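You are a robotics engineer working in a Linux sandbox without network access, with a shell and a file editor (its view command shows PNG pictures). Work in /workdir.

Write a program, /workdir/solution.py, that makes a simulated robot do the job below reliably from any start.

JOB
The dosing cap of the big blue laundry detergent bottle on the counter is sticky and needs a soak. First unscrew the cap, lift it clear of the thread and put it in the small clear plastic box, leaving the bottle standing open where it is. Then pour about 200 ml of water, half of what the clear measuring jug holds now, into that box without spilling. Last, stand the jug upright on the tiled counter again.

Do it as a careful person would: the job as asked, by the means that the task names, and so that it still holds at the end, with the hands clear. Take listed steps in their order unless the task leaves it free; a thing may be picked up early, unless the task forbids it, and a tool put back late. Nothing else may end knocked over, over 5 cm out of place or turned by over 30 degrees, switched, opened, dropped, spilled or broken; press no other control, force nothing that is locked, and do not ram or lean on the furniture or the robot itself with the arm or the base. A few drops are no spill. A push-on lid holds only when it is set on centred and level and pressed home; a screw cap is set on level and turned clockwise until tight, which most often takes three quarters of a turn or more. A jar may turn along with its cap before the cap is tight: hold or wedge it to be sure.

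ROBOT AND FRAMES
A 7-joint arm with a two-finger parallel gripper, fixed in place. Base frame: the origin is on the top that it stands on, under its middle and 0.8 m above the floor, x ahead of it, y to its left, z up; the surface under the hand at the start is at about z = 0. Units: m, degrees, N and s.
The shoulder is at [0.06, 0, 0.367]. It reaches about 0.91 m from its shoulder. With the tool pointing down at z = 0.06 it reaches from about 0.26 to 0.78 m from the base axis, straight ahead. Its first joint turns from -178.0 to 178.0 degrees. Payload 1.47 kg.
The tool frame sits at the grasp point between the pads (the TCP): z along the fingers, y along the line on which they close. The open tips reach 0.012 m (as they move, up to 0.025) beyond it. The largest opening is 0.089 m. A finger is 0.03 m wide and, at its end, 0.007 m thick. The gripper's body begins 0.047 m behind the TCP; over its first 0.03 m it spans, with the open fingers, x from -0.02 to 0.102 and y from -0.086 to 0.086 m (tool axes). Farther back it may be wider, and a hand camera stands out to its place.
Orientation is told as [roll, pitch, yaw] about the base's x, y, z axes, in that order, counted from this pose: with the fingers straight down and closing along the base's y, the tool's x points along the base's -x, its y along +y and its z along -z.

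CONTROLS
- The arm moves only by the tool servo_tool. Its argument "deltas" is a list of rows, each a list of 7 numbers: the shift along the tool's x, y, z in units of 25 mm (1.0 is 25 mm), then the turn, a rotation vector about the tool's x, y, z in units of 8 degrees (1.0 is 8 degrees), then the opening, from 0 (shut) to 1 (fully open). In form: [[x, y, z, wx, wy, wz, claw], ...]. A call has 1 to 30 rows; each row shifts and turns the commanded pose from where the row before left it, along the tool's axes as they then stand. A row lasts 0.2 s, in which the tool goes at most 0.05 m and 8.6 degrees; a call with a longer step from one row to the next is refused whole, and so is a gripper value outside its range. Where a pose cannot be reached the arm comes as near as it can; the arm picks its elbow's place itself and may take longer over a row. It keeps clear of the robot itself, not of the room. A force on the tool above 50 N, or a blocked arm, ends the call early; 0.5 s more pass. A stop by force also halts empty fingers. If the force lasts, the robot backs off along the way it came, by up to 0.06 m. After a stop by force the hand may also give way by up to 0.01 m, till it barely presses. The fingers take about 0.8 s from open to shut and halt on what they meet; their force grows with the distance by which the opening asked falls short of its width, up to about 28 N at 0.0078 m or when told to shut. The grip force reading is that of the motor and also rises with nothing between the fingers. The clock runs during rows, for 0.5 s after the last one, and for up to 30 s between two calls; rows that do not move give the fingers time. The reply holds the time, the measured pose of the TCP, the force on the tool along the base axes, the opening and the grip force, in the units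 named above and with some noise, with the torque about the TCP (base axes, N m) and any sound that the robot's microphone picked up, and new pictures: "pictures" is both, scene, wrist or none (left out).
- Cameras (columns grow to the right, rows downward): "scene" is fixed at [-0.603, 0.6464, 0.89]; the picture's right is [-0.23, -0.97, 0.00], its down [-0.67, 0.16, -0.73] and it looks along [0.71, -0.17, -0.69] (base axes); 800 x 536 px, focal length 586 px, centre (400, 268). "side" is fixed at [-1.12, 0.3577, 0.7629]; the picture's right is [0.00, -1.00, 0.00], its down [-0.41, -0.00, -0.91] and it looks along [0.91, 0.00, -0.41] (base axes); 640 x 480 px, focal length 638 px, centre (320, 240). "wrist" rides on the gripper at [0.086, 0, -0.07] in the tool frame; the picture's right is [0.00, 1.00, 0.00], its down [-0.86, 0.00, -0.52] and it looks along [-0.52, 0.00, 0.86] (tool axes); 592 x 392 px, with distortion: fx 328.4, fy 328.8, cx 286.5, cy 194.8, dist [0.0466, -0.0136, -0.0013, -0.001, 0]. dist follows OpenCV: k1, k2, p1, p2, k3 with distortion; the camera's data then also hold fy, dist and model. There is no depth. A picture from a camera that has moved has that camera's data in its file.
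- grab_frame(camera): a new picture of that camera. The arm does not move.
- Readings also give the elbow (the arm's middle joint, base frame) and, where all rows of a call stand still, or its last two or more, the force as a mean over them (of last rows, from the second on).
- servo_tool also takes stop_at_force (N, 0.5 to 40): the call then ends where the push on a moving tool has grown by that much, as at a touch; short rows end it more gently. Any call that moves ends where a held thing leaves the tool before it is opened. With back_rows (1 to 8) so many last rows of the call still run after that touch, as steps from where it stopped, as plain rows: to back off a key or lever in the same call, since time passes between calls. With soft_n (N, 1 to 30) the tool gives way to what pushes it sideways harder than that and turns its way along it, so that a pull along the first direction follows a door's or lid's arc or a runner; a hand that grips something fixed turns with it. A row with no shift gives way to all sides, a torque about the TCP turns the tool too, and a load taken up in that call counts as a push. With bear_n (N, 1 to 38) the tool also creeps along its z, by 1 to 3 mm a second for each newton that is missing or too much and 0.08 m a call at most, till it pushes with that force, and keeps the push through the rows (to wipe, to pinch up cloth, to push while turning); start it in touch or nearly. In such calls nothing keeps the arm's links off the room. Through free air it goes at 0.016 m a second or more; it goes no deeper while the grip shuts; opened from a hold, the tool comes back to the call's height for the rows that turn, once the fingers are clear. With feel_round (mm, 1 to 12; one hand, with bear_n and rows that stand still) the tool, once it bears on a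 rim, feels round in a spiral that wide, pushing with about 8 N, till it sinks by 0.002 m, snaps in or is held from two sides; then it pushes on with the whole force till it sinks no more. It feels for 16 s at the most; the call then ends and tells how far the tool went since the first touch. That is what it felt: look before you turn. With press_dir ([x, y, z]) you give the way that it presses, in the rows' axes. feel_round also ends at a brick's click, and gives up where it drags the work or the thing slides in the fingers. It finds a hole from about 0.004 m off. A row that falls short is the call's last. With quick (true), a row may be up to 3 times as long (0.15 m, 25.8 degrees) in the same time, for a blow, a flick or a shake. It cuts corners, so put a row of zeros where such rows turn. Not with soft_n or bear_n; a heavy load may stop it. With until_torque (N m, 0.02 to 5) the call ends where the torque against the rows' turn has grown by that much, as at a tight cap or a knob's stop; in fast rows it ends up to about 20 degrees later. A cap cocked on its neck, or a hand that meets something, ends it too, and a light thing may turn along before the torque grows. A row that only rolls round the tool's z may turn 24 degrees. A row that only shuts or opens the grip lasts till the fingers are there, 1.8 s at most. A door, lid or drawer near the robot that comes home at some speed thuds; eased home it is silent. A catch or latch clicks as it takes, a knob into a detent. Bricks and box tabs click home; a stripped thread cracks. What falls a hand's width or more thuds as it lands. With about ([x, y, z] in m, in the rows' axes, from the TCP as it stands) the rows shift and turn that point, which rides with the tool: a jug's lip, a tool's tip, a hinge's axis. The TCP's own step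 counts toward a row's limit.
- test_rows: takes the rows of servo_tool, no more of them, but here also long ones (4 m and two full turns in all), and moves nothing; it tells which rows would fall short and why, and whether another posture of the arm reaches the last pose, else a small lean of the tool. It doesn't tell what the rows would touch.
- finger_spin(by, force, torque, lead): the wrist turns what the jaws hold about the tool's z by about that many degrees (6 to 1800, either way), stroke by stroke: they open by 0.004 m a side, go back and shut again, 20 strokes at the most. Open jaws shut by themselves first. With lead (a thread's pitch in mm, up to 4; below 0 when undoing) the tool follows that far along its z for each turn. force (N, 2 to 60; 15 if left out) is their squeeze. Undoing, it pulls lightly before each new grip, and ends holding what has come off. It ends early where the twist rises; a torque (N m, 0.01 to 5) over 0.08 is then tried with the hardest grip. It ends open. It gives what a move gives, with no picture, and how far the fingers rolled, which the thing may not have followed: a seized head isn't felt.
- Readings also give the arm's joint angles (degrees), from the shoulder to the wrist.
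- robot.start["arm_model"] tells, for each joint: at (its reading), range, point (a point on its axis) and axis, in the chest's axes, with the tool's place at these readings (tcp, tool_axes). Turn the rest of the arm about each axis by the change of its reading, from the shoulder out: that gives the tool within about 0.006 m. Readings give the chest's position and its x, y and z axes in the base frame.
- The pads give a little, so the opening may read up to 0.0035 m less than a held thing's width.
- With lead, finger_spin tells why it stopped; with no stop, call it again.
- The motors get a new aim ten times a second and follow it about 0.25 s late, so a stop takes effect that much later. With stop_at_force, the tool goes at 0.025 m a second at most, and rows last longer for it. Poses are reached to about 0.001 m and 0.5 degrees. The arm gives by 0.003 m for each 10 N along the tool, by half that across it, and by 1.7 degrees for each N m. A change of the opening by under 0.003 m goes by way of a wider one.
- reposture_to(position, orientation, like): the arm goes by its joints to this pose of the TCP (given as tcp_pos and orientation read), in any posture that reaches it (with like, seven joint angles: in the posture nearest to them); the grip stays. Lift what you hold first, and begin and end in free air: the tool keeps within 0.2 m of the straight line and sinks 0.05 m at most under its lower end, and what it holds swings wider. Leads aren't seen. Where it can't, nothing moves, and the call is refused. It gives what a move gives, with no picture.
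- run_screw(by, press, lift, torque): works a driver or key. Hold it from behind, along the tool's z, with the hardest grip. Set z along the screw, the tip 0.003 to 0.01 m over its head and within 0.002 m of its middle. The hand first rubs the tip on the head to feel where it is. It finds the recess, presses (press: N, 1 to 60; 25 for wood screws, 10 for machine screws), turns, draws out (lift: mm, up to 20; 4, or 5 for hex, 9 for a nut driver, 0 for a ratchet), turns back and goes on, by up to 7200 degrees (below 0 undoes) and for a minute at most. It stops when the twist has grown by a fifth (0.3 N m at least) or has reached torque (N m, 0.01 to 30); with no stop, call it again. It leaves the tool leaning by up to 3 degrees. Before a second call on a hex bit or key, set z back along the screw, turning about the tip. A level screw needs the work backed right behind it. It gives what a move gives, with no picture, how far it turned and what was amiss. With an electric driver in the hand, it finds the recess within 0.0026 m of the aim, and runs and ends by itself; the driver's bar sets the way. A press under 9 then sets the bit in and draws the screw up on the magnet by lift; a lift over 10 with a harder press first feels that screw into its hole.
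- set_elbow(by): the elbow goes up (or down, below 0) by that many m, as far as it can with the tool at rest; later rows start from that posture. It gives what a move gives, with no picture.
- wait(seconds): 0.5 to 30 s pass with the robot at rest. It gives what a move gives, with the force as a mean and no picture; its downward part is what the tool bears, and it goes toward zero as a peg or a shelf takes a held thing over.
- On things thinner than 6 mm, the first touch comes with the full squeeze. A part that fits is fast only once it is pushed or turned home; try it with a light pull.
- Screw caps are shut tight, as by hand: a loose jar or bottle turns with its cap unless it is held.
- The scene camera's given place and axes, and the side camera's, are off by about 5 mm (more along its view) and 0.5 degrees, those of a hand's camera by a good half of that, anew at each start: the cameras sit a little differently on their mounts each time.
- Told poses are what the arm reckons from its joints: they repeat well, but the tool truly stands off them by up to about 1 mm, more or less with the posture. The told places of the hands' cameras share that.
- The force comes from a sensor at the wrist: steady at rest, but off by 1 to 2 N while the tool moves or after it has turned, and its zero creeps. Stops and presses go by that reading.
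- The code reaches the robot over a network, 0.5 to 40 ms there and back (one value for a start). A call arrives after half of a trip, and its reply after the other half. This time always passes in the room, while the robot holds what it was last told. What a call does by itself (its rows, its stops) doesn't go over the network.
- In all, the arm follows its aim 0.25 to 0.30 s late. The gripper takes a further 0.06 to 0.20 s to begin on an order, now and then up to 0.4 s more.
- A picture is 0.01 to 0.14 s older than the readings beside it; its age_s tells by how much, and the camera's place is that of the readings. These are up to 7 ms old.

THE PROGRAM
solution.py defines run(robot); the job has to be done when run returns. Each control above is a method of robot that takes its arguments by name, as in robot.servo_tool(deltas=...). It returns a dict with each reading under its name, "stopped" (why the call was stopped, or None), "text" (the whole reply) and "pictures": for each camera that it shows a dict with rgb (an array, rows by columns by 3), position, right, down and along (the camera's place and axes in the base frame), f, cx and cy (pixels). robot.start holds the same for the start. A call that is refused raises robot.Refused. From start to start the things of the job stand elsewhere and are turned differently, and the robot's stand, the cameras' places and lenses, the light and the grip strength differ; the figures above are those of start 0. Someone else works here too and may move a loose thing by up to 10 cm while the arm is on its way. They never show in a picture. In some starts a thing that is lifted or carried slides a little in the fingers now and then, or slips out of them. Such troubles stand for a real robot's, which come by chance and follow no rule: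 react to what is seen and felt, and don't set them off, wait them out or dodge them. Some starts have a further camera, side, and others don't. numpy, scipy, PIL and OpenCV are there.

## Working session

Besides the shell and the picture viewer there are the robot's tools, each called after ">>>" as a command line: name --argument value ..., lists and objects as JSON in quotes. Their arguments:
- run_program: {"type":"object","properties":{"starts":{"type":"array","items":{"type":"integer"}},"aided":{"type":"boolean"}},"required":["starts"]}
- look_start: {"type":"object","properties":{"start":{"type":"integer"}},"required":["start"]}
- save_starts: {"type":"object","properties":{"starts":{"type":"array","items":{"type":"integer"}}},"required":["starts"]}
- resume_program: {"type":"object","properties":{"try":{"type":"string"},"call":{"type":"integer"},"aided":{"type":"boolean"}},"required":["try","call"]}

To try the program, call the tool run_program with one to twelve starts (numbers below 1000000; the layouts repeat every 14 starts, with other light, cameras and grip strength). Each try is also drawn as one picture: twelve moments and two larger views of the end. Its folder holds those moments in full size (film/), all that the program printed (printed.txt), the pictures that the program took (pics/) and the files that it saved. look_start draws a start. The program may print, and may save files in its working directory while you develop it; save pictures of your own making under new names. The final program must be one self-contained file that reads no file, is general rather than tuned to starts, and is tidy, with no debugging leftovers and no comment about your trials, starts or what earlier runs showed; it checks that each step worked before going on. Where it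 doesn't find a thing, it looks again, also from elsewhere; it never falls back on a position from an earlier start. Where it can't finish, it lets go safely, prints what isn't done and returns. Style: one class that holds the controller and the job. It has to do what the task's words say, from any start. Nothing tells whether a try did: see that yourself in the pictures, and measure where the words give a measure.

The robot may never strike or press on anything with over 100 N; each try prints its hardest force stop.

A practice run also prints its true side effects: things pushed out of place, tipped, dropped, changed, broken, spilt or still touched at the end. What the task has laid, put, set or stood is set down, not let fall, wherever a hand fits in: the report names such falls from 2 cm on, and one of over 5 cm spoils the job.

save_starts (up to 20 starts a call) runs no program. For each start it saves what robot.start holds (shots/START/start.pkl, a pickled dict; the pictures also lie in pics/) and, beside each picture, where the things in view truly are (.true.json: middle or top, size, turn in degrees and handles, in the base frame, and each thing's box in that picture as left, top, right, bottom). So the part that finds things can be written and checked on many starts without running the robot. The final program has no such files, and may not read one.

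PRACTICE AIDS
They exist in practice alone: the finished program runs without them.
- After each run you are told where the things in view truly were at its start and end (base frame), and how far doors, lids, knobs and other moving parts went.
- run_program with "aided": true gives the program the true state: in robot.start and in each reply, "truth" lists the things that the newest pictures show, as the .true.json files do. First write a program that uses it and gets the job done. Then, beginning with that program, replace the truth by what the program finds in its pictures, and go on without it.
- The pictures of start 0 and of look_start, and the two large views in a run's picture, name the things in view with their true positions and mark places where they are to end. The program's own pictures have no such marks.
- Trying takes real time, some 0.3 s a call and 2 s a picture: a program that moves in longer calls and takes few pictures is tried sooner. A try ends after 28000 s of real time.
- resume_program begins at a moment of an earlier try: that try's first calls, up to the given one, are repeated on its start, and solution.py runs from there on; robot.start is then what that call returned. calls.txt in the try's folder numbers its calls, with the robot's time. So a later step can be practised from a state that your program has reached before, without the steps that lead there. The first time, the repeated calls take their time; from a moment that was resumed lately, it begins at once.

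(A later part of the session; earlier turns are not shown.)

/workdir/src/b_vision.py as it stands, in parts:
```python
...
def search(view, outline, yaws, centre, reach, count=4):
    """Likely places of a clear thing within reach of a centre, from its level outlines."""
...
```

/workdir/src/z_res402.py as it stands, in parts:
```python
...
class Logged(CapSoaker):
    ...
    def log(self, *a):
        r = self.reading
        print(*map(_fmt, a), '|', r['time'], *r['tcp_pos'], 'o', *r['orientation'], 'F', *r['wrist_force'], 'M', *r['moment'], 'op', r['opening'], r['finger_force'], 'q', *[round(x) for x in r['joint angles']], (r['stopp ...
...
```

View /workdir/runs/043_start507/film.png

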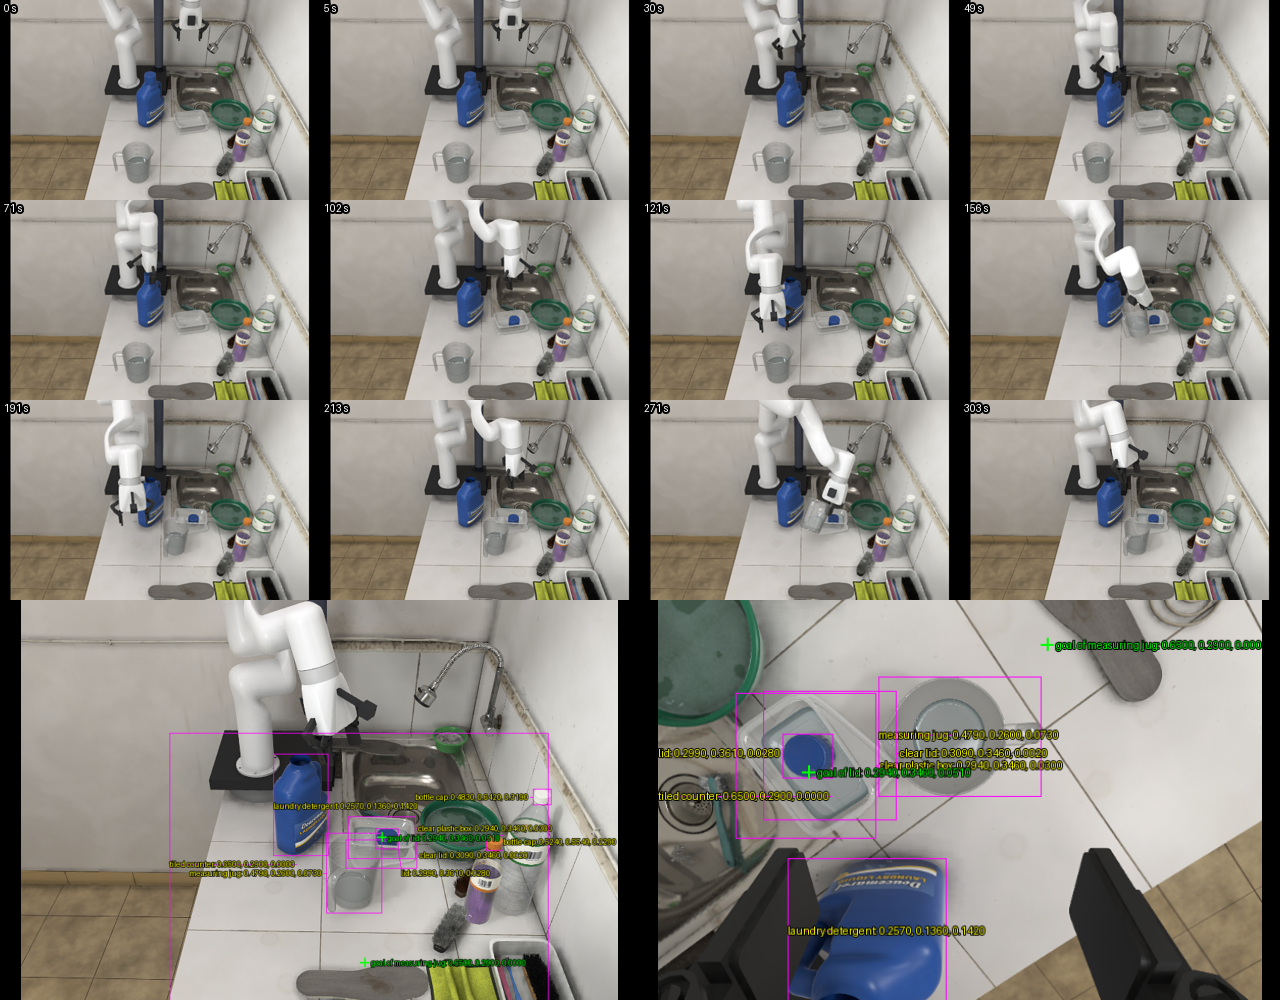

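```bash
cd /workdir; ls runs/043_start507 runs/043_start507/pics runs/043_start507/film; cat dev/t_slides.py; python3 dev/t_slides.py 43; cat src/z_log.py; cat src/d_look.py
```

```text
runs/043_start507:
01_scene.pkl
02_side.pkl
03_scene.pkl
04_side.pkl
05_scene.pkl
06_side.pkl
07_wrist.pkl
08_wrist.pkl
09_wrist.pkl
10_wrist.pkl
11_wrist.pkl
12_wrist.pkl
13_wrist.pkl
14_wrist.pkl
15_wrist.pkl
16_wrist.pkl
17_wrist.pkl
18_wrist.pkl
19_scene.pkl
20_wrist.pkl
21.pinch
21_wrist.pkl
22_wrist.pkl
23.pinch
23_wrist.pkl
24_wrist.pkl
25_scene.pkl
26_side.pkl
27_wrist.pkl
28_wrist.pkl
29_wrist.pkl
30_scene.pkl
31_wrist.pkl
32.pinch
32_wrist.pkl
33_wrist.pkl
34.pinch
34_wrist.pkl
35.pinch
35_wrist.pkl
36.pinch
36_wrist.pkl
37.pinch
37_wrist.pkl
38.pinch
38_wrist.pkl
39_wrist.pkl
40_wrist.pkl
calls.txt
film
film.png
log.txt
pics
printed.txt
solution.py

runs/043_start507/film:
00_0s.png
01_5s.png
02_30s.png
03_49s.png
04_71s.png
05_102s.png
06_121s.png
07_156s.png
08_191s.png
09_213s.png
10_271s.png
11_303s.png

runs/043_start507/pics:
000_scene.json
000_scene.png
000_side.json
000_side.png
000_wrist.json
000_wrist.png
001_scene.json
001_scene.png
002_side.json
002_side.png
003_scene.json
003_scene.png
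004_side.json
004_side.png
005_scene.json
005_scene.png
006_side.json
006_side.png
010_wrist.json
010_wrist.png
014_wrist.json
014_wrist.png
018_wrist.json
018_wrist.png
022_wrist.json
022_wrist.png
025_wrist.json
025_wrist.png
028_wrist.json
028_wrist.png
039_wrist.json
039_wrist.png
055_wrist.json
055_wrist.png
064_wrist.json
064_wrist.png
069_wrist.json
069_wrist.png
075_wrist.json
075_wrist.png
077_wrist.json
077_wrist.png
078_scene.json
078_scene.png
082_wrist.json
082_wrist.png
093_wrist.json
093_wrist.png
094_wrist.json
094_wrist.png
097_wrist.json
097_wrist.png
112_wrist.json
112_wrist.png
113_scene.json
113_scene.png
114_side.json
114_side.png
116_wrist.json
116_wrist.png
121_wrist.json
121_wrist.png
124_wrist.json
124_wrist.png
125_scene.json
125_scene.png
128_wrist.json
128_wrist.png
138_wrist.json
138_wrist.png
139_wrist.json
139_wrist.png
142_wrist.json
142_wrist.png
149_wrist.json
149_wrist.png
152_wrist.json
152_wrist.png
155_wrist.json
155_wrist.png
159_wrist.json
159_wrist.png
167_wrist.json
167_wrist.png
169_wrist.json
169_wrist.png
import glob,re,sys
lo=int(sys.argv[1]) if len(sys.argv)>1 else 22
n=0
for f in sorted(glob.glob('/workdir/runs/0*/log.txt')):
    if int(f.split('/')[3][:3])<lo: continue
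    L=open(f).read().split('\n'); seq=None; out=[]; best=None
    for l in L:
        w=l.split()
        if not w: continue
        if w[0]=='plan_pour': seq=[]; out.append(seq); on=False; last=None; continue
        if seq is None: continue
        op=float(re.search(r' op (\S+)',l)[1])*1000
        if l.startswith('grip 0 '): on=True
        elif w[0]=='grip': on=False
        if not on: continue
        if w[0]=='PINCH':
            c=(float(w[1]),float(w[3]),float(w[4])); best=max(best or c,c); continue
        if best: seq.append(('h',round(best[1]),round(best[2]),best[0])); best=None
        if last is None or abs(op-last)>0.1: seq.append(('op',round(op,1),l.split('|')[1].split()[0])); last=op
    for seq in out:
        n+=1
        H=[s[1] for s in seq if s[0]=='h']; O=[s[1] for s in seq if s[0]=='op']; A=[s[2] for s in seq if s[0]=='h']
        if (H and (max(H)>122 or max(A)-min(A)>6)) or (O and O[0]-min(O)>0.9):
            print(f.split('/')[3],' '.join(f'[{s[1]}@{s[2]}]' if s[0]=='op' else f'{s[1]}/{s[2]}' for s in seq))
print(n,'holds')
043_start506 [7.2@159.7] [6.7@174.4] 121/22 121/22 [6.4@192.6] 124/15 124/15 123/12 [6.1@229.3] 126/10
043_start507 [6.8@137.7] [4.4@143.6] 117/38 141/38 [3.6@179.5] [0.0@180.7]
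13 holds


import pickle, time
def _fmt(x):
    if isinstance(x, dict): return 'view'
    if isinstance(x, (float, np.floating)): return f'{x:.3f}'
    if isinstance(x, np.ndarray): return 'T' + _fmt(tuple(x[:3, 3])) if x.shape == (4, 4) else _fmt(tuple(x))
    if isinstance(x, (list, tuple)): return '(' + ' '.join(map(_fmt, x if len(x) < 8 and not (len(x) > 1 and getattr(x[1], 'shape', 0) == (4, 4)) else x[-1:])) + ')'
    return str(x)
class Logged(CapSoaker):
    n = 0
    def log(self, *a):
        r = self.reading
        print(*map(_fmt, a), '|', r['time'], *r['tcp_pos'], 'o', *r['orientation'], 'F', *r['wrist_force'], 'M', *r['moment'], 'op', r['opening'], r['finger_force'], 'q', *[round(x) for x in r['joint angles']], (r['stopped'] or '')[:70], file=self.file, flush=True)
    def look(self, camera='wrist'):
        grab = self.robot.grab_frame; got = {}
        class R:
            def grab_frame(s, camera): got.update(grab(camera=camera)); return got
        robot, self.robot = self.robot, R()
        v = CapSoaker.look(self, camera); self.robot = robot; self.n += 1
        pickle.dump(dict(pic=got['pictures'][camera], tool=self.tool, held=self.held, places=dict(self.places), water=self.water, mount=np.median(self.mounts, 0) if camera == 'wrist' and self.mounts else np.zeros(6), truth=got.get('truth')), open(f'{self.n:02d}_{camera}.pkl', 'wb'))
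        self.log('look', self.n, camera)
        return v
    def measure_hold(self):
        real = find_held_jug
        def f(v, tool, hold):
            found, score = real(v, tool, hold)
            self.log('PINCH', score, tuple(found * (1, 1000, 1, 1000, 1, 1)), 'tilt', np.degrees(np.arccos((tool @ np.linalg.inv(pinch_poses(found)))[2, 2])))
            pickle.dump((pinch_poses(hold), pinch_poses(found)), open(f'{self.n:02d}.pinch', 'wb'))
            return found, score
        globals()['find_held_jug'] = f
        try: return CapSoaker.measure_hold(self)
        finally: globals()['find_held_jug'] = real
def _wrap(name):
    def f(self, *a, **k):
        r = getattr(CapSoaker, name)(self, *a, **k); self.log(name, *a, *k.items(), '->', r); return r
    setattr(Logged, name, f)
for _n in 'sightings still_there follow grip load reposture twist plan_stroke plan_pour bottle_turn read_jug box_in_place sidesteps cap_in_box locate'.split(): _wrap(_n)
def run(robot):
    a = Logged(robot); a.file = open('log.txt', 'w')
    fw = find_water
    def w(*x): r = fw(*x); a.log('WATER', r); return r
    globals()['find_water'] = w
    a.run()

    # ---- Looking ----

    def look(self, camera="wrist"):
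        picture = self.robot.grab_frame(camera=camera)["pictures"][camera]
        if camera != "wrist":
            return make_view(picture)
        if len(self.mounts) < 3 and self.reading["opening"] > FULL_OPENING - 0.0006:
            mount, score = find_mount(make_view(picture), self.tool)
            self.mounts += [mount] * int(score > 0.35)
        return make_view(picture, np.median(self.mounts or [np.zeros(6)], 0))

    def sightings(self, name, view, centre=(0, 0), reach=0.95):
        """The places where a thing may stand in a picture, each with a score."""
        if name == "bottle":
            return find_bottle(view, self.places.get("bottle"))
        if name == "cap":
            return find_loose_cap(view, self.places["bottle"])
        if name == "box":
            return find_box(view, centre, reach)
        return find_jug(view, centre, reach, self.water)

    def survey(self, name):
        """Sightings of a thing by the fixed cameras."""
        return [found for camera in self.cameras
                for found in self.sightings(name, self.look(camera))]

    def go_and_look(self, target, height, swing=0):
        """Point the hand's camera at a target from about a height, if the arm can, and look."""
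        outward = bearing(np.asarray(target) - self.shoulder)
        poses, costs = [], []
        for side, lean, up in itertools.product(range(-120, 121, 20), range(-20, 71, 10), (0, 0.1)):
            pose = turn("z", outward + 180 + side) @ turn("y", lean) @ DOWN
            eye, sight = transform(pose, [(0.086, 0, -0.07), (-0.39, 0, 0.92)])
            distance = (target[2] - height - up - eye[2]) / sight[2]
            poses.append(shift(*(target - eye - distance * sight)) @ pose)
            slant = ((lean - 20) / 25) ** 2 + 2 * (lean < 10)
            costs.append(((side - swing) / 90) ** 2 + slant + 20 * up)
        joints, solved = self.inverse(np.array(poses))
        costs = costs + self.posture_cost(joints, solved, self.blocks(), 0.03)
        if np.isfinite(costs.min()):
            self.travel(poses[np.argmin(costs)])
        return self.look()

    def locate(self, name, height=LOOKOUT_HEIGHT):
        """Follow up the likeliest places of a thing until the hand's camera is sure of it."""
        leads = [(place, 1.0 if other == name else 0.85 * SURE[name])
                 for other, place in self.places.items()]
        visited = []

        def visits(place):
            return sum(apart(place, other) < 0.08 for other in visited)

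        for _ in range(12):
            if visited or name not in self.places:
                leads += self.survey(name)
            target, _ = best_of([(place, min(score, 2 * SURE[name]) * 0.6 ** visits(place))
                                 for place, score in leads] + [(self.tool[:3, 3], 0.0)])
            swing = (0, 100, -100, 50, -50)[visits(target) % 5]
            view = self.go_and_look((*target[:2], LOOK_AT[name]),
                                    LOOKOUT_HEIGHT if visited else height, swing)
            place, score = best_of(self.sightings(name, view, target, 0.35))
            visited.append(target)
            if place is None:
                continue
            expected = name in self.places and apart(place, self.places[name]) < 0.03
            if score > SURE[name] * (0.8 if expected else 1.0):
                self.places[name] = place
                return view
            leads.append((place, score))
        raise RuntimeError(f"the {name} was not found")

    def still_there(self, name, view, leeway=0.012):
        """Whether a picture shows a thing where it was; if so, its place is made more exact."""
        before = self.places[name]
        place, score = best_of(self.sightings(name, view, before, 0.11))
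        if score < 0.6 * SURE[name] or apart(place, before) > leeway:
            return False
        self.places[name] = place
        return True

    def find_things(self):
        for name in ("bottle", "box", "jug"):
            place, score = best_of(self.survey(name))
            if score > 0.9 * SURE[name]:
                self.places[name] = place
        self.rise()
        self.grip(FULL_OPENING)
        for name in ("box", "bottle", "jug"):
            self.locate(name)
```

```bash
cd /workdir; python3 dev/t_slides.py 15; python3 - <<'E'
import glob,re,collections
first=[]
for f in sorted(glob.glob('/workdir/runs/0*/log.txt')):
    if int(f.split('/')[3][:3])<15: continue
    L=open(f).read().split('\n'); on=False;pl=False
    for l in L:
        if l.startswith('plan_pour'): pl=True; hold=l.split('->')[1][:30]
        if pl and l.startswith('grip 0 '):
            first.append((float(re.search(r' op (\S+)',l)[1])*1000, f.split('/')[3],hold))
first.sort()
print(len(first)); print(first[:14]); print(first[-5:])
print(collections.Counter(round(f[0],1) for f in first))
E
```

```text
109
[(5.1000000000000005, '028_start307', ' ((-52 0.113 0 0 0 -90) (T(0.3'), (5.3, '033_start320', ' ((52 0.113 0 0 0 -90) (T(0.38'), (5.3, '033_start321', ' ((-52 0.113 0 0 0 -90) (T(0.3'), (5.3, '043_start503', ' ((-52 0.113 0 0 0 -90) (T(0.3'), (5.5, '037_start321', ' ((-52 0.113 0 0 0 -90) (T(0.3'), (5.5, '037_start404', ' ((52 0.113 0 0 0 -90) (T(0.39'), (5.6, '021_start12', ' ((52 0.113 0 0 0 -90) (T(0.38'), (5.6, '021_start13', ' ((-52 0.113 0 0 0 -90) (T(0.3'), (5.6, '023_start12', ' ((52 0.113 0 0 0 -90) (T(0.37'), (5.6, '023_start12', ' ((72 0.113 0 0 0 -90) (T(0.47'), (5.6, '024_start13', ' ((-52 0.113 0 0 0 -90) (T(0.3'), (5.6, '037_start405', ' ((-52 0.113 0 0 0 -90)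 (T(0.3'), (5.6, '043_start509', ' ((92 0.113 0 0 0 -90) (T(0.35'), (5.7, '022_start223', ' ((-52 0.113 0 0 0 -90) (T(0.3')]
[(7.6, '033_start319', ' ((107 0.113 25 0 0 -90) (T(0.'), (7.6, '034_start314', ' ((-92 0.113 25 0 0 90) (T(0.3'), (7.6, '043_start501', ' ((107 0.113 25 0 0 -90) (T(0.'), (7.7, '023_start11', ' ((107 0.113 25 0 0 -90) (T(0.'), (7.7, '025_start10', ' ((107 0.113 25 0 0 -90) (T(0.')]
Counter({7.2: 26, 6.0: 13, 7.3: 10, 6.7: 8, 5.6: 7, 6.8: 6, 7.1: 5, 7.6: 5, 6.4: 4, 7.0: 4, 5.3: 3, 5.9: 3, 5.5: 2, 5.8: 2, 6.2: 2, 6.6: 2, 7.7: 2, 5.1: 1, 5.7: 1, 6.1: 1, 6.5: 1, 6.9: 1})Traceback (most recent call last):
  File "/workdir/dev/t_slides.py", line 17, in <module>
    c=(float(w[1]),float(w[3]),float(w[4])); best=max(best or c,c); continue
                               ~~~~~^^^^^^
ValueError: could not convert string to float: '2.552)'
```

```bash
cd /workdir; python3 - <<'E'
from PIL import Image
ims=[Image.open(f'runs/043_start507/pics/{n}_wrist.png') for n in ('093','097','138','142')]
w,h=ims[0].size
o=Image.new('RGB',(2*w,2*h))
for i,im in enumerate(ims): o.paste(im,((i%2)*w,(i//2)*h))
o.save('dev/v507.png')
E
```

```text
(no output)
```

```bash
cd /workdir; python3 dev/t_slides.py 22
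```

```text
022_start213 [7.2@143.4] [6.8@155.0] 116/23 [6.0@160.6] 116/14 116/19 119/17 119/14 [5.6@200.1] 116/22 [6.0@207.6]
022_start213 [6.8@245.5] 124/25 129/25 131/25 132/25 132/25 [6.4@299.9] 132/21
023_start1 [6.7@170.2] 116/23 116/22 117/22 116/22 116/22 [6.5@227.1] [5.9@229.6] 129/15 [6.5@234.8]
023_start11 [7.7@226.2] [7.3@228.4] 115/22 115/21 115/21 115/21 115/21 [6.8@277.4] 118/17
025_start2 [6.6@195.7] [3.9@202.9] 120/38 [3.5@221.9] 121/39 [3.9@229.1] [3.5@235.7]
026_start2 [7.0@267.4] [6.6@284.0] 121/21 124/19 125/19 124/19 [6.2@319.9] 124/15 [5.9@335.0] 126/12
028_start302 [6.7@131.3] 123/21 [6.4@151.2] 126/21 [6.7@155.0] 125/21 123/21 125/20 [6.4@193.0] 123/20
033_start313 [6.0@155.7] [5.5@172.0] 119/0 [5.3@179.7] 124/-1 [5.5@184.2] [6.0@192.8] 123/-6 123/-6 123/-6 [4.7@245.8] 124/-4
033_start314 [7.3@265.9] [7.6@268.1] [6.7@279.8] 123/22 123/22 119/22 119/22 119/22 118/22
033_start316 [7.2@234.5] 112/25 [6.9@253.0] 116/23 116/22 116/23 116/23 [6.3@294.5] 120/20
034_start302 [6.7@133.1] 123/23 124/23 125/23 124/23 127/23 [6.4@195.6] 129/20
034_start309 [7.1@134.1] 113/26 [6.8@151.2] 111/25 112/21 113/21 111/21 [6.5@192.1] 119/17
034_start314 [7.6@145.8] 117/25 114/26 113/26 114/26 114/26 [6.4@207.2] 119/19
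037_start402 [7.2@140.4] [6.0@169.9] 140/21 [5.2@179.4] 151/9 142/0 140/-1 141/-1 [4.8@276.2] [0.0@311.8]
037_start404 [5.5@136.4] [0.0@143.4]
043_start506 [7.2@159.7] [6.7@174.4] 121/22 121/22 [6.4@192.6] 124/15 124/15 123/12 [6.1@229.3] 126/10
043_start507 [6.8@137.7] [4.4@143.6] 117/38 141/38 [3.6@179.5] [0.0@180.7]
100 holds
```

View /workdir/dev/v507.png

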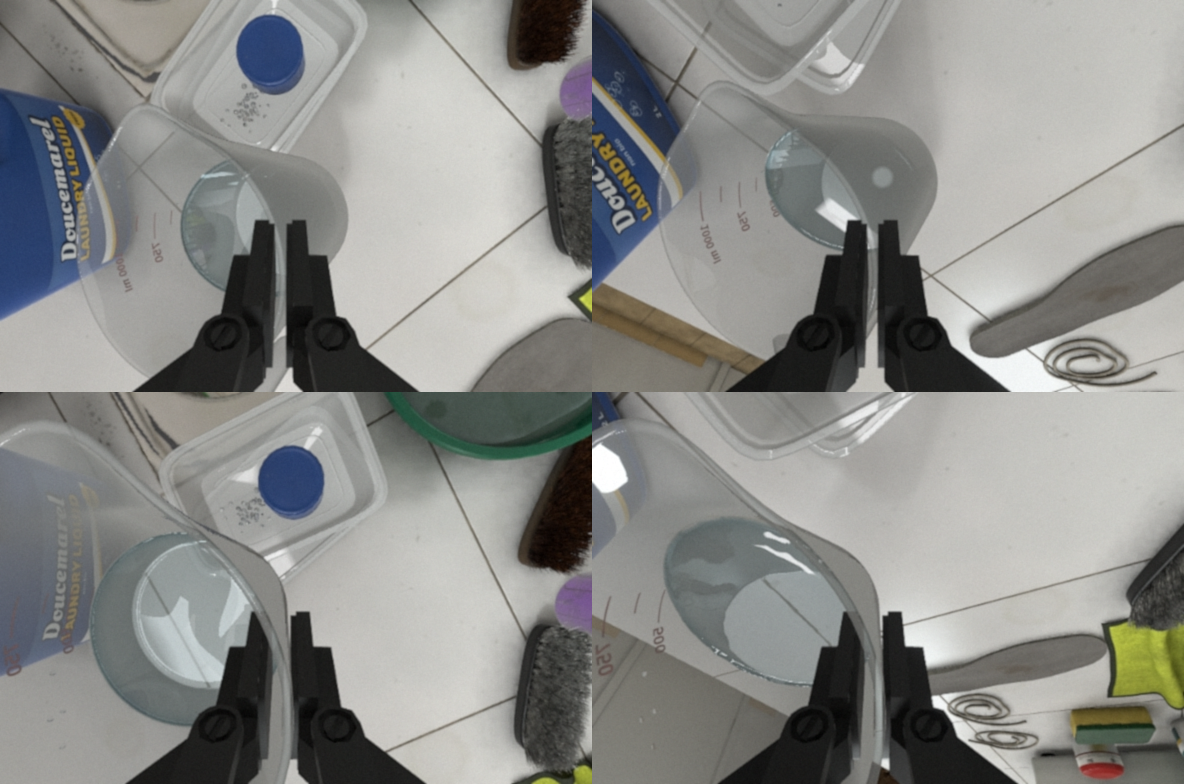

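```bash
cd /workdir; cat src/b_vision.py; ls dev
```

```text
def edge_map(image, faintest):
    """An image's slopes, scaled so that weak and strong edges both peak near 1."""
    slope = np.dstack([cv2.Scharr(image, -1, *way) for way in ((1, 0), (0, 1))]) / 32
    peak = cv2.dilate(np.linalg.norm(slope, axis=2), np.ones((5, 5)))
    return slope / (peak + faintest)[..., None]


def make_view(picture, mount=(0.0,) * 6):
    """A picture's camera with the maps that the searches use; mount corrects the camera's pose."""
    pose = np.eye(4)
    pose[:3] = np.transpose([picture[key] for key in ("right", "down", "along", "position")])
    lens = np.array([[picture["f"], 0, picture["cx"] - 0.5],
                     [0, picture.get("fy", picture["f"]), picture["cy"] - 0.5], [0, 0, 1]])
    rgb = cv2.GaussianBlur(np.float32(picture["rgb"]), (0, 0), 0.8) + 6
    light = np.log(rgb.mean(2))
    tint = cv2.GaussianBlur(np.log(rgb) - light[..., None], (0, 0), 1.0)
    plain = (light > np.median(light)) & (np.ptp(tint, axis=2) < np.median(np.ptp(tint, axis=2)))
    tint -= np.median(tint[plain], 0) if plain.any() else 0
    red, green, blue = tint.transpose(2, 0, 1)
    shade, colour = light - np.percentile(light, 90), np.ptp(tint, axis=2)
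    edges, teal = edge_map(np.exp(shade), 0.007), (green + blue) / 2 - red
    pale = np.float32((colour < 0.25) & (shade > -1.0))
    bluish = (blue - red > 0.45) & (blue - green > 0.25) & (green - red > 0.08)
    brownish = (red > green) & (green > blue)
    return {"pose": pose @ small_moves([mount])[0], "lens": lens,
            "dist": np.array(picture.get("dist", [0.0] * 5)),
            "edges": edges, "pale edges": edges * cv2.dilate(pale, None)[..., None],
            "teal": teal, "teal edges": edge_map(teal, 0.006),
            "blue": bluish, "murk": (1 - pale) * ~bluish,
            "vivid": np.float32((colour > 0.3) & ~bluish & ~brownish & (shade > -2))}


def project(view, points):
    """Pixel columns and rows of points; those out of sight land off the picture."""
    local = transform(np.linalg.inv(view["pose"]), points)
    depth = np.maximum(local[..., 2], 1e-4)
    x, y = np.clip(local[..., 0] / depth, -1.4, 1.4), np.clip(local[..., 1] / depth, -1.4, 1.4)
    k1, k2, p1, p2, k3 = view["dist"]
    r2 = x * x + y * y
    gain = 1 + r2 * (k1 + r2 * (k2 + r2 * k3)) + 2 * (p1 * y + p2 * x)
    (fx, _, cx), (_, fy, cy), _ = view["lens"]
    return np.stack([fx * (x * gain + p2 * r2) + cx, fy * (y * gain + p1 * r2) + cy], -1)


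def unproject(view, pixels, z):
    """Where the rays of some pixels meet the level z; far off if they don't."""
    flat = cv2.undistortPoints(np.float64(pixels).reshape(-1, 1, 2), view["lens"], view["dist"])
    rays = np.c_[flat[:, 0], np.ones(len(flat))] @ view["pose"][:3, :3].T
    eye = view["pose"][:3, 3]
    return eye[:2] + rays[:, :2] * (z - eye[2]) / np.minimum(rays[:, 2:], -1e-3)


def sample(image, pixels):
    values = cv2.remap(image, np.float32(pixels).reshape(-1, pixels.shape[-2], 2), None,
                       cv2.INTER_LINEAR)
    return values.reshape(pixels.shape[:-1] + image.shape[2:])


def dashes(*lines, spacing=0.006):
    """An outline: short dashes, each a pair of points, along some polylines."""
    found = []
    for line in map(np.array, lines):
        marks = np.r_[0, np.cumsum(np.linalg.norm(np.diff(line, axis=0), axis=1))]
        steps = np.linspace(0, marks[-1], max(round(marks[-1] / spacing), 1) + 1)
        points = np.transpose([np.interp(steps, marks, column) for column in line.T])
        found.append(np.stack([points[:-1], points[1:]], 1))
    return np.vstack(found)


def loop(half_x, half_y, corner, z):
    """A level rectangle with round corners, as a closed polyline."""
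    angles = np.radians(np.r_[2.5:360:5, 2.5])
    rays = np.c_[np.cos(angles), np.sin(angles)]
    centres = np.sign(rays) * (half_x - corner, half_y - corner)
    return np.c_[centres + corner * rays, [z] * len(rays)]


def circle(radius, z):
    return loop(radius, radius, radius, z)


def jug_rim():
    """The outer and the inner edge of the jug's rim with its spout."""
    angles = np.arange(-180, 181, 2)
    ring = np.c_[-np.cos(np.radians(angles)), np.sin(np.radians(angles)), 0 * angles]
    spout = np.interp(abs(angles), (0, 3, 10, 15, 20, 25, 32), (12.3, 11.7, 7.5, 4.5, 2.4, 1, 0))
    return dashes(*[ring * (radius + spout[:, None] / 1000) + (0, 0, JUG_HEIGHT - 0.0005)
                    for radius in (JUG_RIM_RADIUS, JUG_RIM_RADIUS - 0.0024)], spacing=0.003)


def jug_handle():
    bend = [(0.062, 0.135), (0.083, 0.135), (0.092, 0.131), (0.096, 0.122)]
    top = [[(x, y, z) for x, z in bend] for y in (-0.0108, 0.0108)]
    end = [(0.099, -0.008, 0.127), (0.099, 0.008, 0.127)]
    bar = [[(x, y, 0.122), (x - 0.003, y, 0.03)] for x in (0.091, 0.099) for y in (-0.01, 0.01)]
    return np.vstack([dashes(*top, end, spacing=0.003), dashes(*bar, spacing=0.012)])


def flanks(view, pose, low, high):
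    """The two lines that bound a round thing between two (radius, z) as a camera sees it."""
    eye = transform(np.linalg.inv(pose), view["pose"][:3, 3])
    radius = low[0] + (high[0] - low[0]) * (eye[2] - low[1]) / (high[1] - low[1])
    if np.hypot(*eye[:2]) < 1.3 * radius:
        return []
    spread = np.degrees(np.arccos(radius / np.hypot(*eye[:2])))
    return [transform(turn("z", bearing(eye) + side), [(r, 0, z) for r, z in (low, high)])
            for side in (-spread, spread)]


def crossings(view, ends, layer):
    """The picture's slope across and along some dashes."""
    pixels = project(view, ends)
    along = pixels[..., 1, :] - pixels[..., 0, :]
    along /= np.linalg.norm(along, axis=-1, keepdims=True) + 1e-9
    edge = sample(view[layer], pixels.mean(-2))
    return edge[..., 0] * along[..., 1] - edge[..., 1] * along[..., 0], (edge * along).sum(-1)


def edge_match(view, outline, poses, layer="pale edges"):
    """How well an outline lies on the picture's edges (0 to 1), for each of some poses."""
    points = outline.reshape(-1, 3) @ poses[:, :3, :3].transpose(0, 2, 1) + poses[:, None, :3, 3]
    across, along = crossings(view, points.reshape(len(poses), -1, 2, 3), layer)
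    return np.maximum(np.abs(across) - 2 * np.abs(along), 0).mean(1)


def shore_match(view, poses, levels):
    """How well the water's edge fits, for poses of the jug and water levels on its axis."""
    rays, up, foot = circle(1.0, 0.0), poses[:, 2, :3], JUG_FOOT_RADIUS - JUG_WALL
    slope = up @ rays.T
    z = (up[:, 2:] * levels[:, None] - foot * slope) / (up[:, 2:] + JUG_TAPER * slope)
    shore = foot * rays + z[..., None] * (JUG_TAPER * rays + (0, 0, 1))
    shore = shore @ poses[:, :3, :3].transpose(0, 2, 1) + poses[:, None, :3, 3]
    across, along = crossings(view, np.stack([shore[:, :-1], shore[:, 1:]], 2), "teal edges")
    on_wall = (z[:, 1:] > 2 * JUG_FLOOR) & (z[:, 1:] < 0.8 * JUG_HEIGHT)
    return (np.maximum(across - np.abs(along), 0) * on_wall).mean(1)


def climb(score, start, steps, spans, rounds=4):
    """The best values near a start and their score, by ever finer grids."""
    best, steps = np.array(start, float), np.array(steps, float)
    for _ in range(rounds):
        grid = best + steps * list(itertools.product(*[sorted(range(-n, n + 1), key=abs)
                                                       for n in spans]))
        scores = np.concatenate([score(grid[k:k + 500]) for k in range(0, len(grid), 500)])
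        best, steps, spans = grid[np.argmax(scores)], steps / 2, np.minimum(spans, 2)
    return best, scores.max()


def best_of(sightings):
    return max(sightings, key=lambda sighting: sighting[1], default=(None, 0.0))


def evolve(score, middle, spans):
    """The best values within some spans and their score, where they lie on a narrow ridge."""
    dice = np.random.default_rng(0)
    pool = dice.uniform(-1, 1, (4000, len(middle)))
    pool[:1500, :3] *= 0.2
    scores = np.concatenate([score(middle + part * spans) for part in np.split(pool, 8)])
    for keep in np.geomspace(200, 20, 30).astype(int):
        best = np.argsort(-scores)[:keep]
        a, b, c = pool[dice.choice(best, (3, 400))]
        tries = np.clip(a + dice.uniform(0.05, 0.7, (400, 1)) * (b - c), -1, 1)
        pool = np.vstack([pool[best], tries])
        scores = np.r_[scores[best], score(middle + tries * spans)]
    return middle + pool[np.argmax(scores)] * spans, scores.max()


def small_moves(values):
    """Poses from rows of a shift and a rotation vector."""
    values = np.asarray(values)
    poses = np.tile(np.eye(4), (len(values), 1, 1))
    poses[:, :3, :3] = Rotation.from_rotvec(values[:, 3:], degrees=True).as_matrix()
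    poses[:, :3, 3] = values[:, :3]
    return poses


def murk(view, spots, z):
    """The share of dark or coloured pixels where a clear thing would stand."""
    patch = np.array([(x, y, z) for x in np.linspace(-0.035, 0.035, 5)
                      for y in np.linspace(-0.035, 0.035, 5)])
    return sample(view["murk"], project(view, spots[:, None] * (1, 1, 0) + patch)).mean(1)


def search(view, outline, yaws, centre, reach, count=4):
    """Likely places of a clear thing within reach of a centre, from its level outlines."""
    cell, ways, rim = 0.004, 12, 30
    size = 2 * int(reach / cell) + 1
    corner = np.array(centre[:2]) - cell * (size // 2)
    strength = np.linalg.norm(view["pale edges"], axis=2)
    rows, columns = np.nonzero(strength > 0.35)
    if not len(rows):
        return []
    pixels, strength = np.c_[columns, rows], strength[rows, columns]
    onward = pixels + view["pale edges"][rows, columns, ::-1] * (1, -1)
    votes = {}
    for z in np.unique(outline[:, 0, 2]):
        spots = unproject(view, pixels, z)
        way = np.round(bearing(unproject(view, onward, z) - spots) / 180 * ways).astype(int) % ways
        cells = np.round((spots - corner) / cell + rim).astype(int)
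        inside = ((cells >= 0) & (cells < size + 2 * rim)).all(1)
        maps = np.zeros((ways, size + 2 * rim, size + 2 * rim), np.float32)
        np.maximum.at(maps, (way[inside], *cells[inside].T), strength[inside])
        maps = np.maximum(maps, 0.6 * np.maximum(np.roll(maps, 1, 0), np.roll(maps, -1, 0)))
        votes[z] = [np.maximum(m, 0.7 * cv2.dilate(m, None)) for m in maps]
        votes[z] = np.array(votes[z]) - cv2.blur(np.mean(votes[z], 0), (7, 7))
    scores = np.zeros((len(yaws), size, size), np.float32)
    for score, yaw in zip(scores, yaws):
        for (a, b), z in zip(transform(turn("z", yaw), outline), outline[:, 0, 2]):
            i, j = np.round((a + b)[:2] / 2 / cell + rim).astype(int)
            score += votes[z][round(bearing(b - a) / 180 * ways) % ways][i:i + size, j:j + size]
    spots = np.dstack([corner + cell * np.indices((size, size)).transpose(1, 2, 0),
                       np.full((size, size), np.mean(list(votes)))])
    murky = cv2.blur(sample(view["murk"], project(view, spots)), (19, 19))
    best, places = scores.max(0) * (1 - murky), []
    for _ in range(count):
        i, j = np.unravel_index(np.argmax(best), best.shape)
        places.append(np.r_[spots[i, j, :2], yaws[scores[:, i, j].argmax()]])
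        best[max(i - 5, 0):i + 6, max(j - 5, 0):j + 6] = -np.inf
    return places


def find_box(view, centre, reach):
    """Places of the clear box with how well each fits."""
    outline = dashes(loop(0.0555, 0.083, 0.022, BOX_RIM), loop(0.0445, 0.068, 0.014, BOX_FLOOR))

    def fit(places):
        return edge_match(view, outline, standing(places)) * (1 - murk(view, places, 0.02))

    return [climb(fit, place, (0.001, 0.001, 1.2), (4, 4, 3), 3)
            for place in search(view, outline, np.arange(0, 180, 6), centre, reach)]


def find_jug(view, centre, reach, ml):
    """Places of the upright jug with how well each fits."""
    level = water_level(ml)
    rounds = [circle(JUG_FOOT_RADIUS, 0.002), circle(jug_radius(level) - JUG_WALL, level)]
    body = dashes(circle(JUG_RIM_RADIUS - 0.0005, JUG_HEIGHT), *rounds)

    def fit(outline):
        return lambda places: edge_match(view, outline, standing(places))

    found = []
    for place in search(view, body, [0], centre, reach):
        sides = flanks(view, standing(place), (JUG_FOOT_RADIUS, 0), (JUG_RIM_RADIUS, JUG_HEIGHT))
        outline = np.vstack([body, dashes(*sides)]) if sides else body
        place, score = climb(fit(outline), place, (0.001, 0.001, 0), (6, 6, 0), 3)
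        turned = np.vstack([jug_rim(), jug_handle()])
        found.append((climb(fit(turned), place, (0.0007, 0.0007, 1.5), (1, 1, 120), 2)[0], score))
    return found


def find_mount(view, tool):
    """How the hand's camera sits off its told pose, from the outline of the open fingers."""
    outline = transform(np.linalg.inv(view["pose"]) @ tool,
                        dashes(FINGER_OUTLINE, FINGER_OUTLINE * (1, -1, 1), spacing=0.0015))

    def fit(moves):
        return edge_match(view, outline, view["pose"] @ small_moves(-moves), "edges")

    rough, _ = climb(fit, np.zeros(6), (0.0006, 0.0006, 0.0014, 0, 0, 0), (12, 12, 7, 0, 0, 0), 1)
    return climb(fit, rough, (0.0003, 0.0003, 0.0006, 0, 0, 0.25), (2, 2, 2, 0, 0, 3), 3)


def largest_blob(mask):
    labels, _ = ndimage.label(cv2.morphologyEx(np.uint8(mask), cv2.MORPH_CLOSE, np.ones((5, 5))))
    largest = 1 + np.argmax(np.bincount(labels.ravel(), minlength=2)[1:])
    return np.uint8(ndimage.binary_fill_holes(labels == largest))


def silhouette(view, parts, pose):
    """The pixels that some convex parts cover."""
    mask = np.zeros(view["blue"].shape, np.uint8)
    for part in parts:
        corners = np.int32(16 * project(view, transform(pose, part)))
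        cv2.fillConvexPoly(mask, cv2.convexHull(corners), 1, shift=4)
    return mask


def bottle_parts():
    lower = np.vstack([loop(0.082, 0.045, 0.035, 0), loop(0.081, 0.044, 0.035, 0.12)])
    upper = np.vstack([loop(0.081, 0.044, 0.035, 0.12), loop(0.079, 0.043, 0.035, 0.17),
                       loop(0.068, 0.039, 0.033, 0.205), circle(0.03, 0.24)])
    upper[:, 0] = np.minimum(upper[:, 0], 0.027)
    handle = [(x, y, z) for y in (-0.009, 0.009)
              for x, z in ((0.02, 0.12), (0.075, 0.12), (0.073, 0.2), (0.06, 0.22), (0.02, 0.23))]
    cap = np.vstack([circle(CAP_RADIUS, 0.24), circle(CAP_RADIUS, CAP_TOP)])
    return [lower[1::3], upper[1::3], handle, cap[1::3]]


def jug_parts():
    handle = list(itertools.product((0.055, 0.1), (-0.011, 0.011), (0.03, 0.135)))
    return [np.vstack([circle(JUG_FOOT_RADIUS, 0), jug_rim()[:, 0]])[::3], handle]


def overlap(view, blob, parts):
    """A score for places of a shape: how well it covers a blob, of which a part may be hidden."""
    area = cv2.countNonZero(blob)

    def fit(places):
        masks = (silhouette(view, parts, pose) for pose in standing(places))
        return [cv2.countNonZero(mask & blob) / (0.6 * area + 0.4 * cv2.countNonZero(mask | blob))
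                for mask in masks]

    return fit


def find_bottle(view, guess=None):
    """The place of the blue bottle with how well it fits, in a list of one or none."""
    blob = largest_blob(view["blue"])
    if blob.sum() < 600:
        return []
    fit = overlap(view, blob, bottle_parts())
    if guess is None or fit([guess])[0] < 0.8:
        middle = unproject(view, np.mean(np.nonzero(blob), 1)[::-1], 0.17)[0]
        guess = climb(fit, (*middle, 0), (0.02, 0.02, 40), (4, 4, 4), 3)[0]
    place, score = best_of([climb(fit, guess + (0, 0, flip), (0.004, 0.004, 8), (2, 2, 3), 3)
                            for flip in (0, 180)])
    sides = flanks(view, standing(place), (CAP_RADIUS, CAP_TOP - CAP_HEIGHT), CAP_EDGE)
    outline = dashes(circle(*CAP_EDGE), *sides, spacing=0.003)
    place, _ = climb(lambda tries: edge_match(view, outline, standing(tries), "edges"),
                     place, (0.0006, 0.0006, 0), (12, 12, 0), 3)
    return [(place, score)]


def find_loose_cap(view, bottle):
    """The place of the cap, standing or lying off its bottle, in a list of one or none."""
    hidden = cv2.dilate(silhouette(view, bottle_parts(), standing(bottle)), np.ones((25, 25)))
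    blob = largest_blob(ndimage.binary_opening(view["blue"] & (hidden == 0), np.ones((9, 9))))
    if blob.sum() < 150:
        return []
    upright = np.vstack([circle(CAP_RADIUS, 0.003), circle(CAP_EDGE[0], CAP_HEIGHT + 0.003)])[::2]
    lying = transform(shift(-0.023, 0, CAP_RADIUS) @ turn("y", 90), upright)
    middle = unproject(view, np.mean(np.nonzero(blob), 1)[::-1], 0.026)[0]
    return [best_of([climb(overlap(view, blob, [shape]), (*middle, 0), (0.003, 0.003, 20),
                           (2, 2, turns), 3) for shape, turns in ((upright, 0), (lying, 4))])]


def in_mouth(view, jug, points):
    """Which points of the jug are seen through its mouth."""
    mouth = cv2.erode(silhouette(view, [jug_rim()[:, 0]], jug), np.ones((15, 15)))
    return sample(mouth, project(view, transform(jug, points))) > 0


def find_held_jug(view, tool, hold):
    """The hold on the jug as it is now, and how well that fits."""
    hold = np.r_[hold[:3], 0, 0, np.copysign(90, hold[5])]
    spans = np.array([12, 0.014, 9, 0.0025, 2, 2, 0.027])
    jug = tool @ np.linalg.inv(pinch_poses(hold))
    foot = dashes(circle(JUG_FOOT_RADIUS, 0.002), spacing=0.003)
    foot = foot[~in_mouth(view, jug, foot[:, 0])]  # Under water it isn't where it seems to be.
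    sides = flanks(view, jug, (JUG_FOOT_RADIUS, 0), (JUG_RIM_RADIUS, JUG_HEIGHT))
    outline = np.vstack([jug_rim(), foot] + [dashes(side) for side in sides])
    seen = sample(np.ones_like(view["teal"]), project(view, transform(jug, outline[:, 0]))) > 0

    def fit(tries):
        poses = tool @ np.linalg.inv(pinch_poses(tries[:, :6]))
        return (edge_match(view, outline[seen], poses) + 0.3 * shore_match(view, poses, tries[:, 6])
                - 0.03 * np.abs((tries[:, :3] - hold[:3]) / spans[:3]).sum(1))

    best, score = evolve(fit, np.r_[hold, 0.033], spans)
    return best[:6], score


def find_water(view, place):
    """The ml in the standing jug, from the teal edge of its water, and how distinct that is."""
    level = water_level(POUR_ML)
    rays = circle(1.0, 0.0)
    rays = rays[in_mouth(view, standing(place), circle(jug_radius(level), level))]
    if len(rays) < 30:
        return 0.0, 0.0

    def fit(centres):
        radii = jug_radius(centres[:, 2, None, None]) - JUG_WALL
        inner, outer = (sample(view["teal"], project(view, centres[:, None] + (radii + d) * rays))
                        for d in (-0.001, 0.001))
        return (inner - outer).mean(1)

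    surface, score = evolve(fit, (*place[:2], 0.04), (0.004, 0.004, 0.028))
    return water_below(surface[2]), score


base.py
bturn.py
data.py
e2.py
e3.py
e4.py
e5.py
e6.py
e7.py
e_job_aided_old.py
ed.py
h2.py
h3.py
h4.py
held_data.py
j402.png
l2.py
lg.py
m402.png
m404.png
m405.png
map_stroke.py
mc_plan.py
mm.py
mont.py
mounts.pkl
op_stats.py
p042.png
p402.png
peek.png
pf2.py
pf3.py
pf4.py
pf5.py
pk.py
plan_test.py
pourfit.py
pours.pkl
solution_036.py
src_036
ss.png
ss313.png
ss320.png
ss321.png
summ.py
t_bias.py
t_capchk.py
t_carve.py
t_coarse.py
t_elbow.py
t_elbow2.py
t_fine.py
t_fp.py
t_heat.py
t_held.py
t_j402.py
t_mount.py
t_near.py
t_new.py
t_post.py
t_rim.py
t_side.py
t_slides.py
t_water.py
t_water0.py
t_water1.py
t_water2.py
v3.py
v507.png
v_pinch.py
v_w.py
vis.py
vol.py
z_aided_old.py
```

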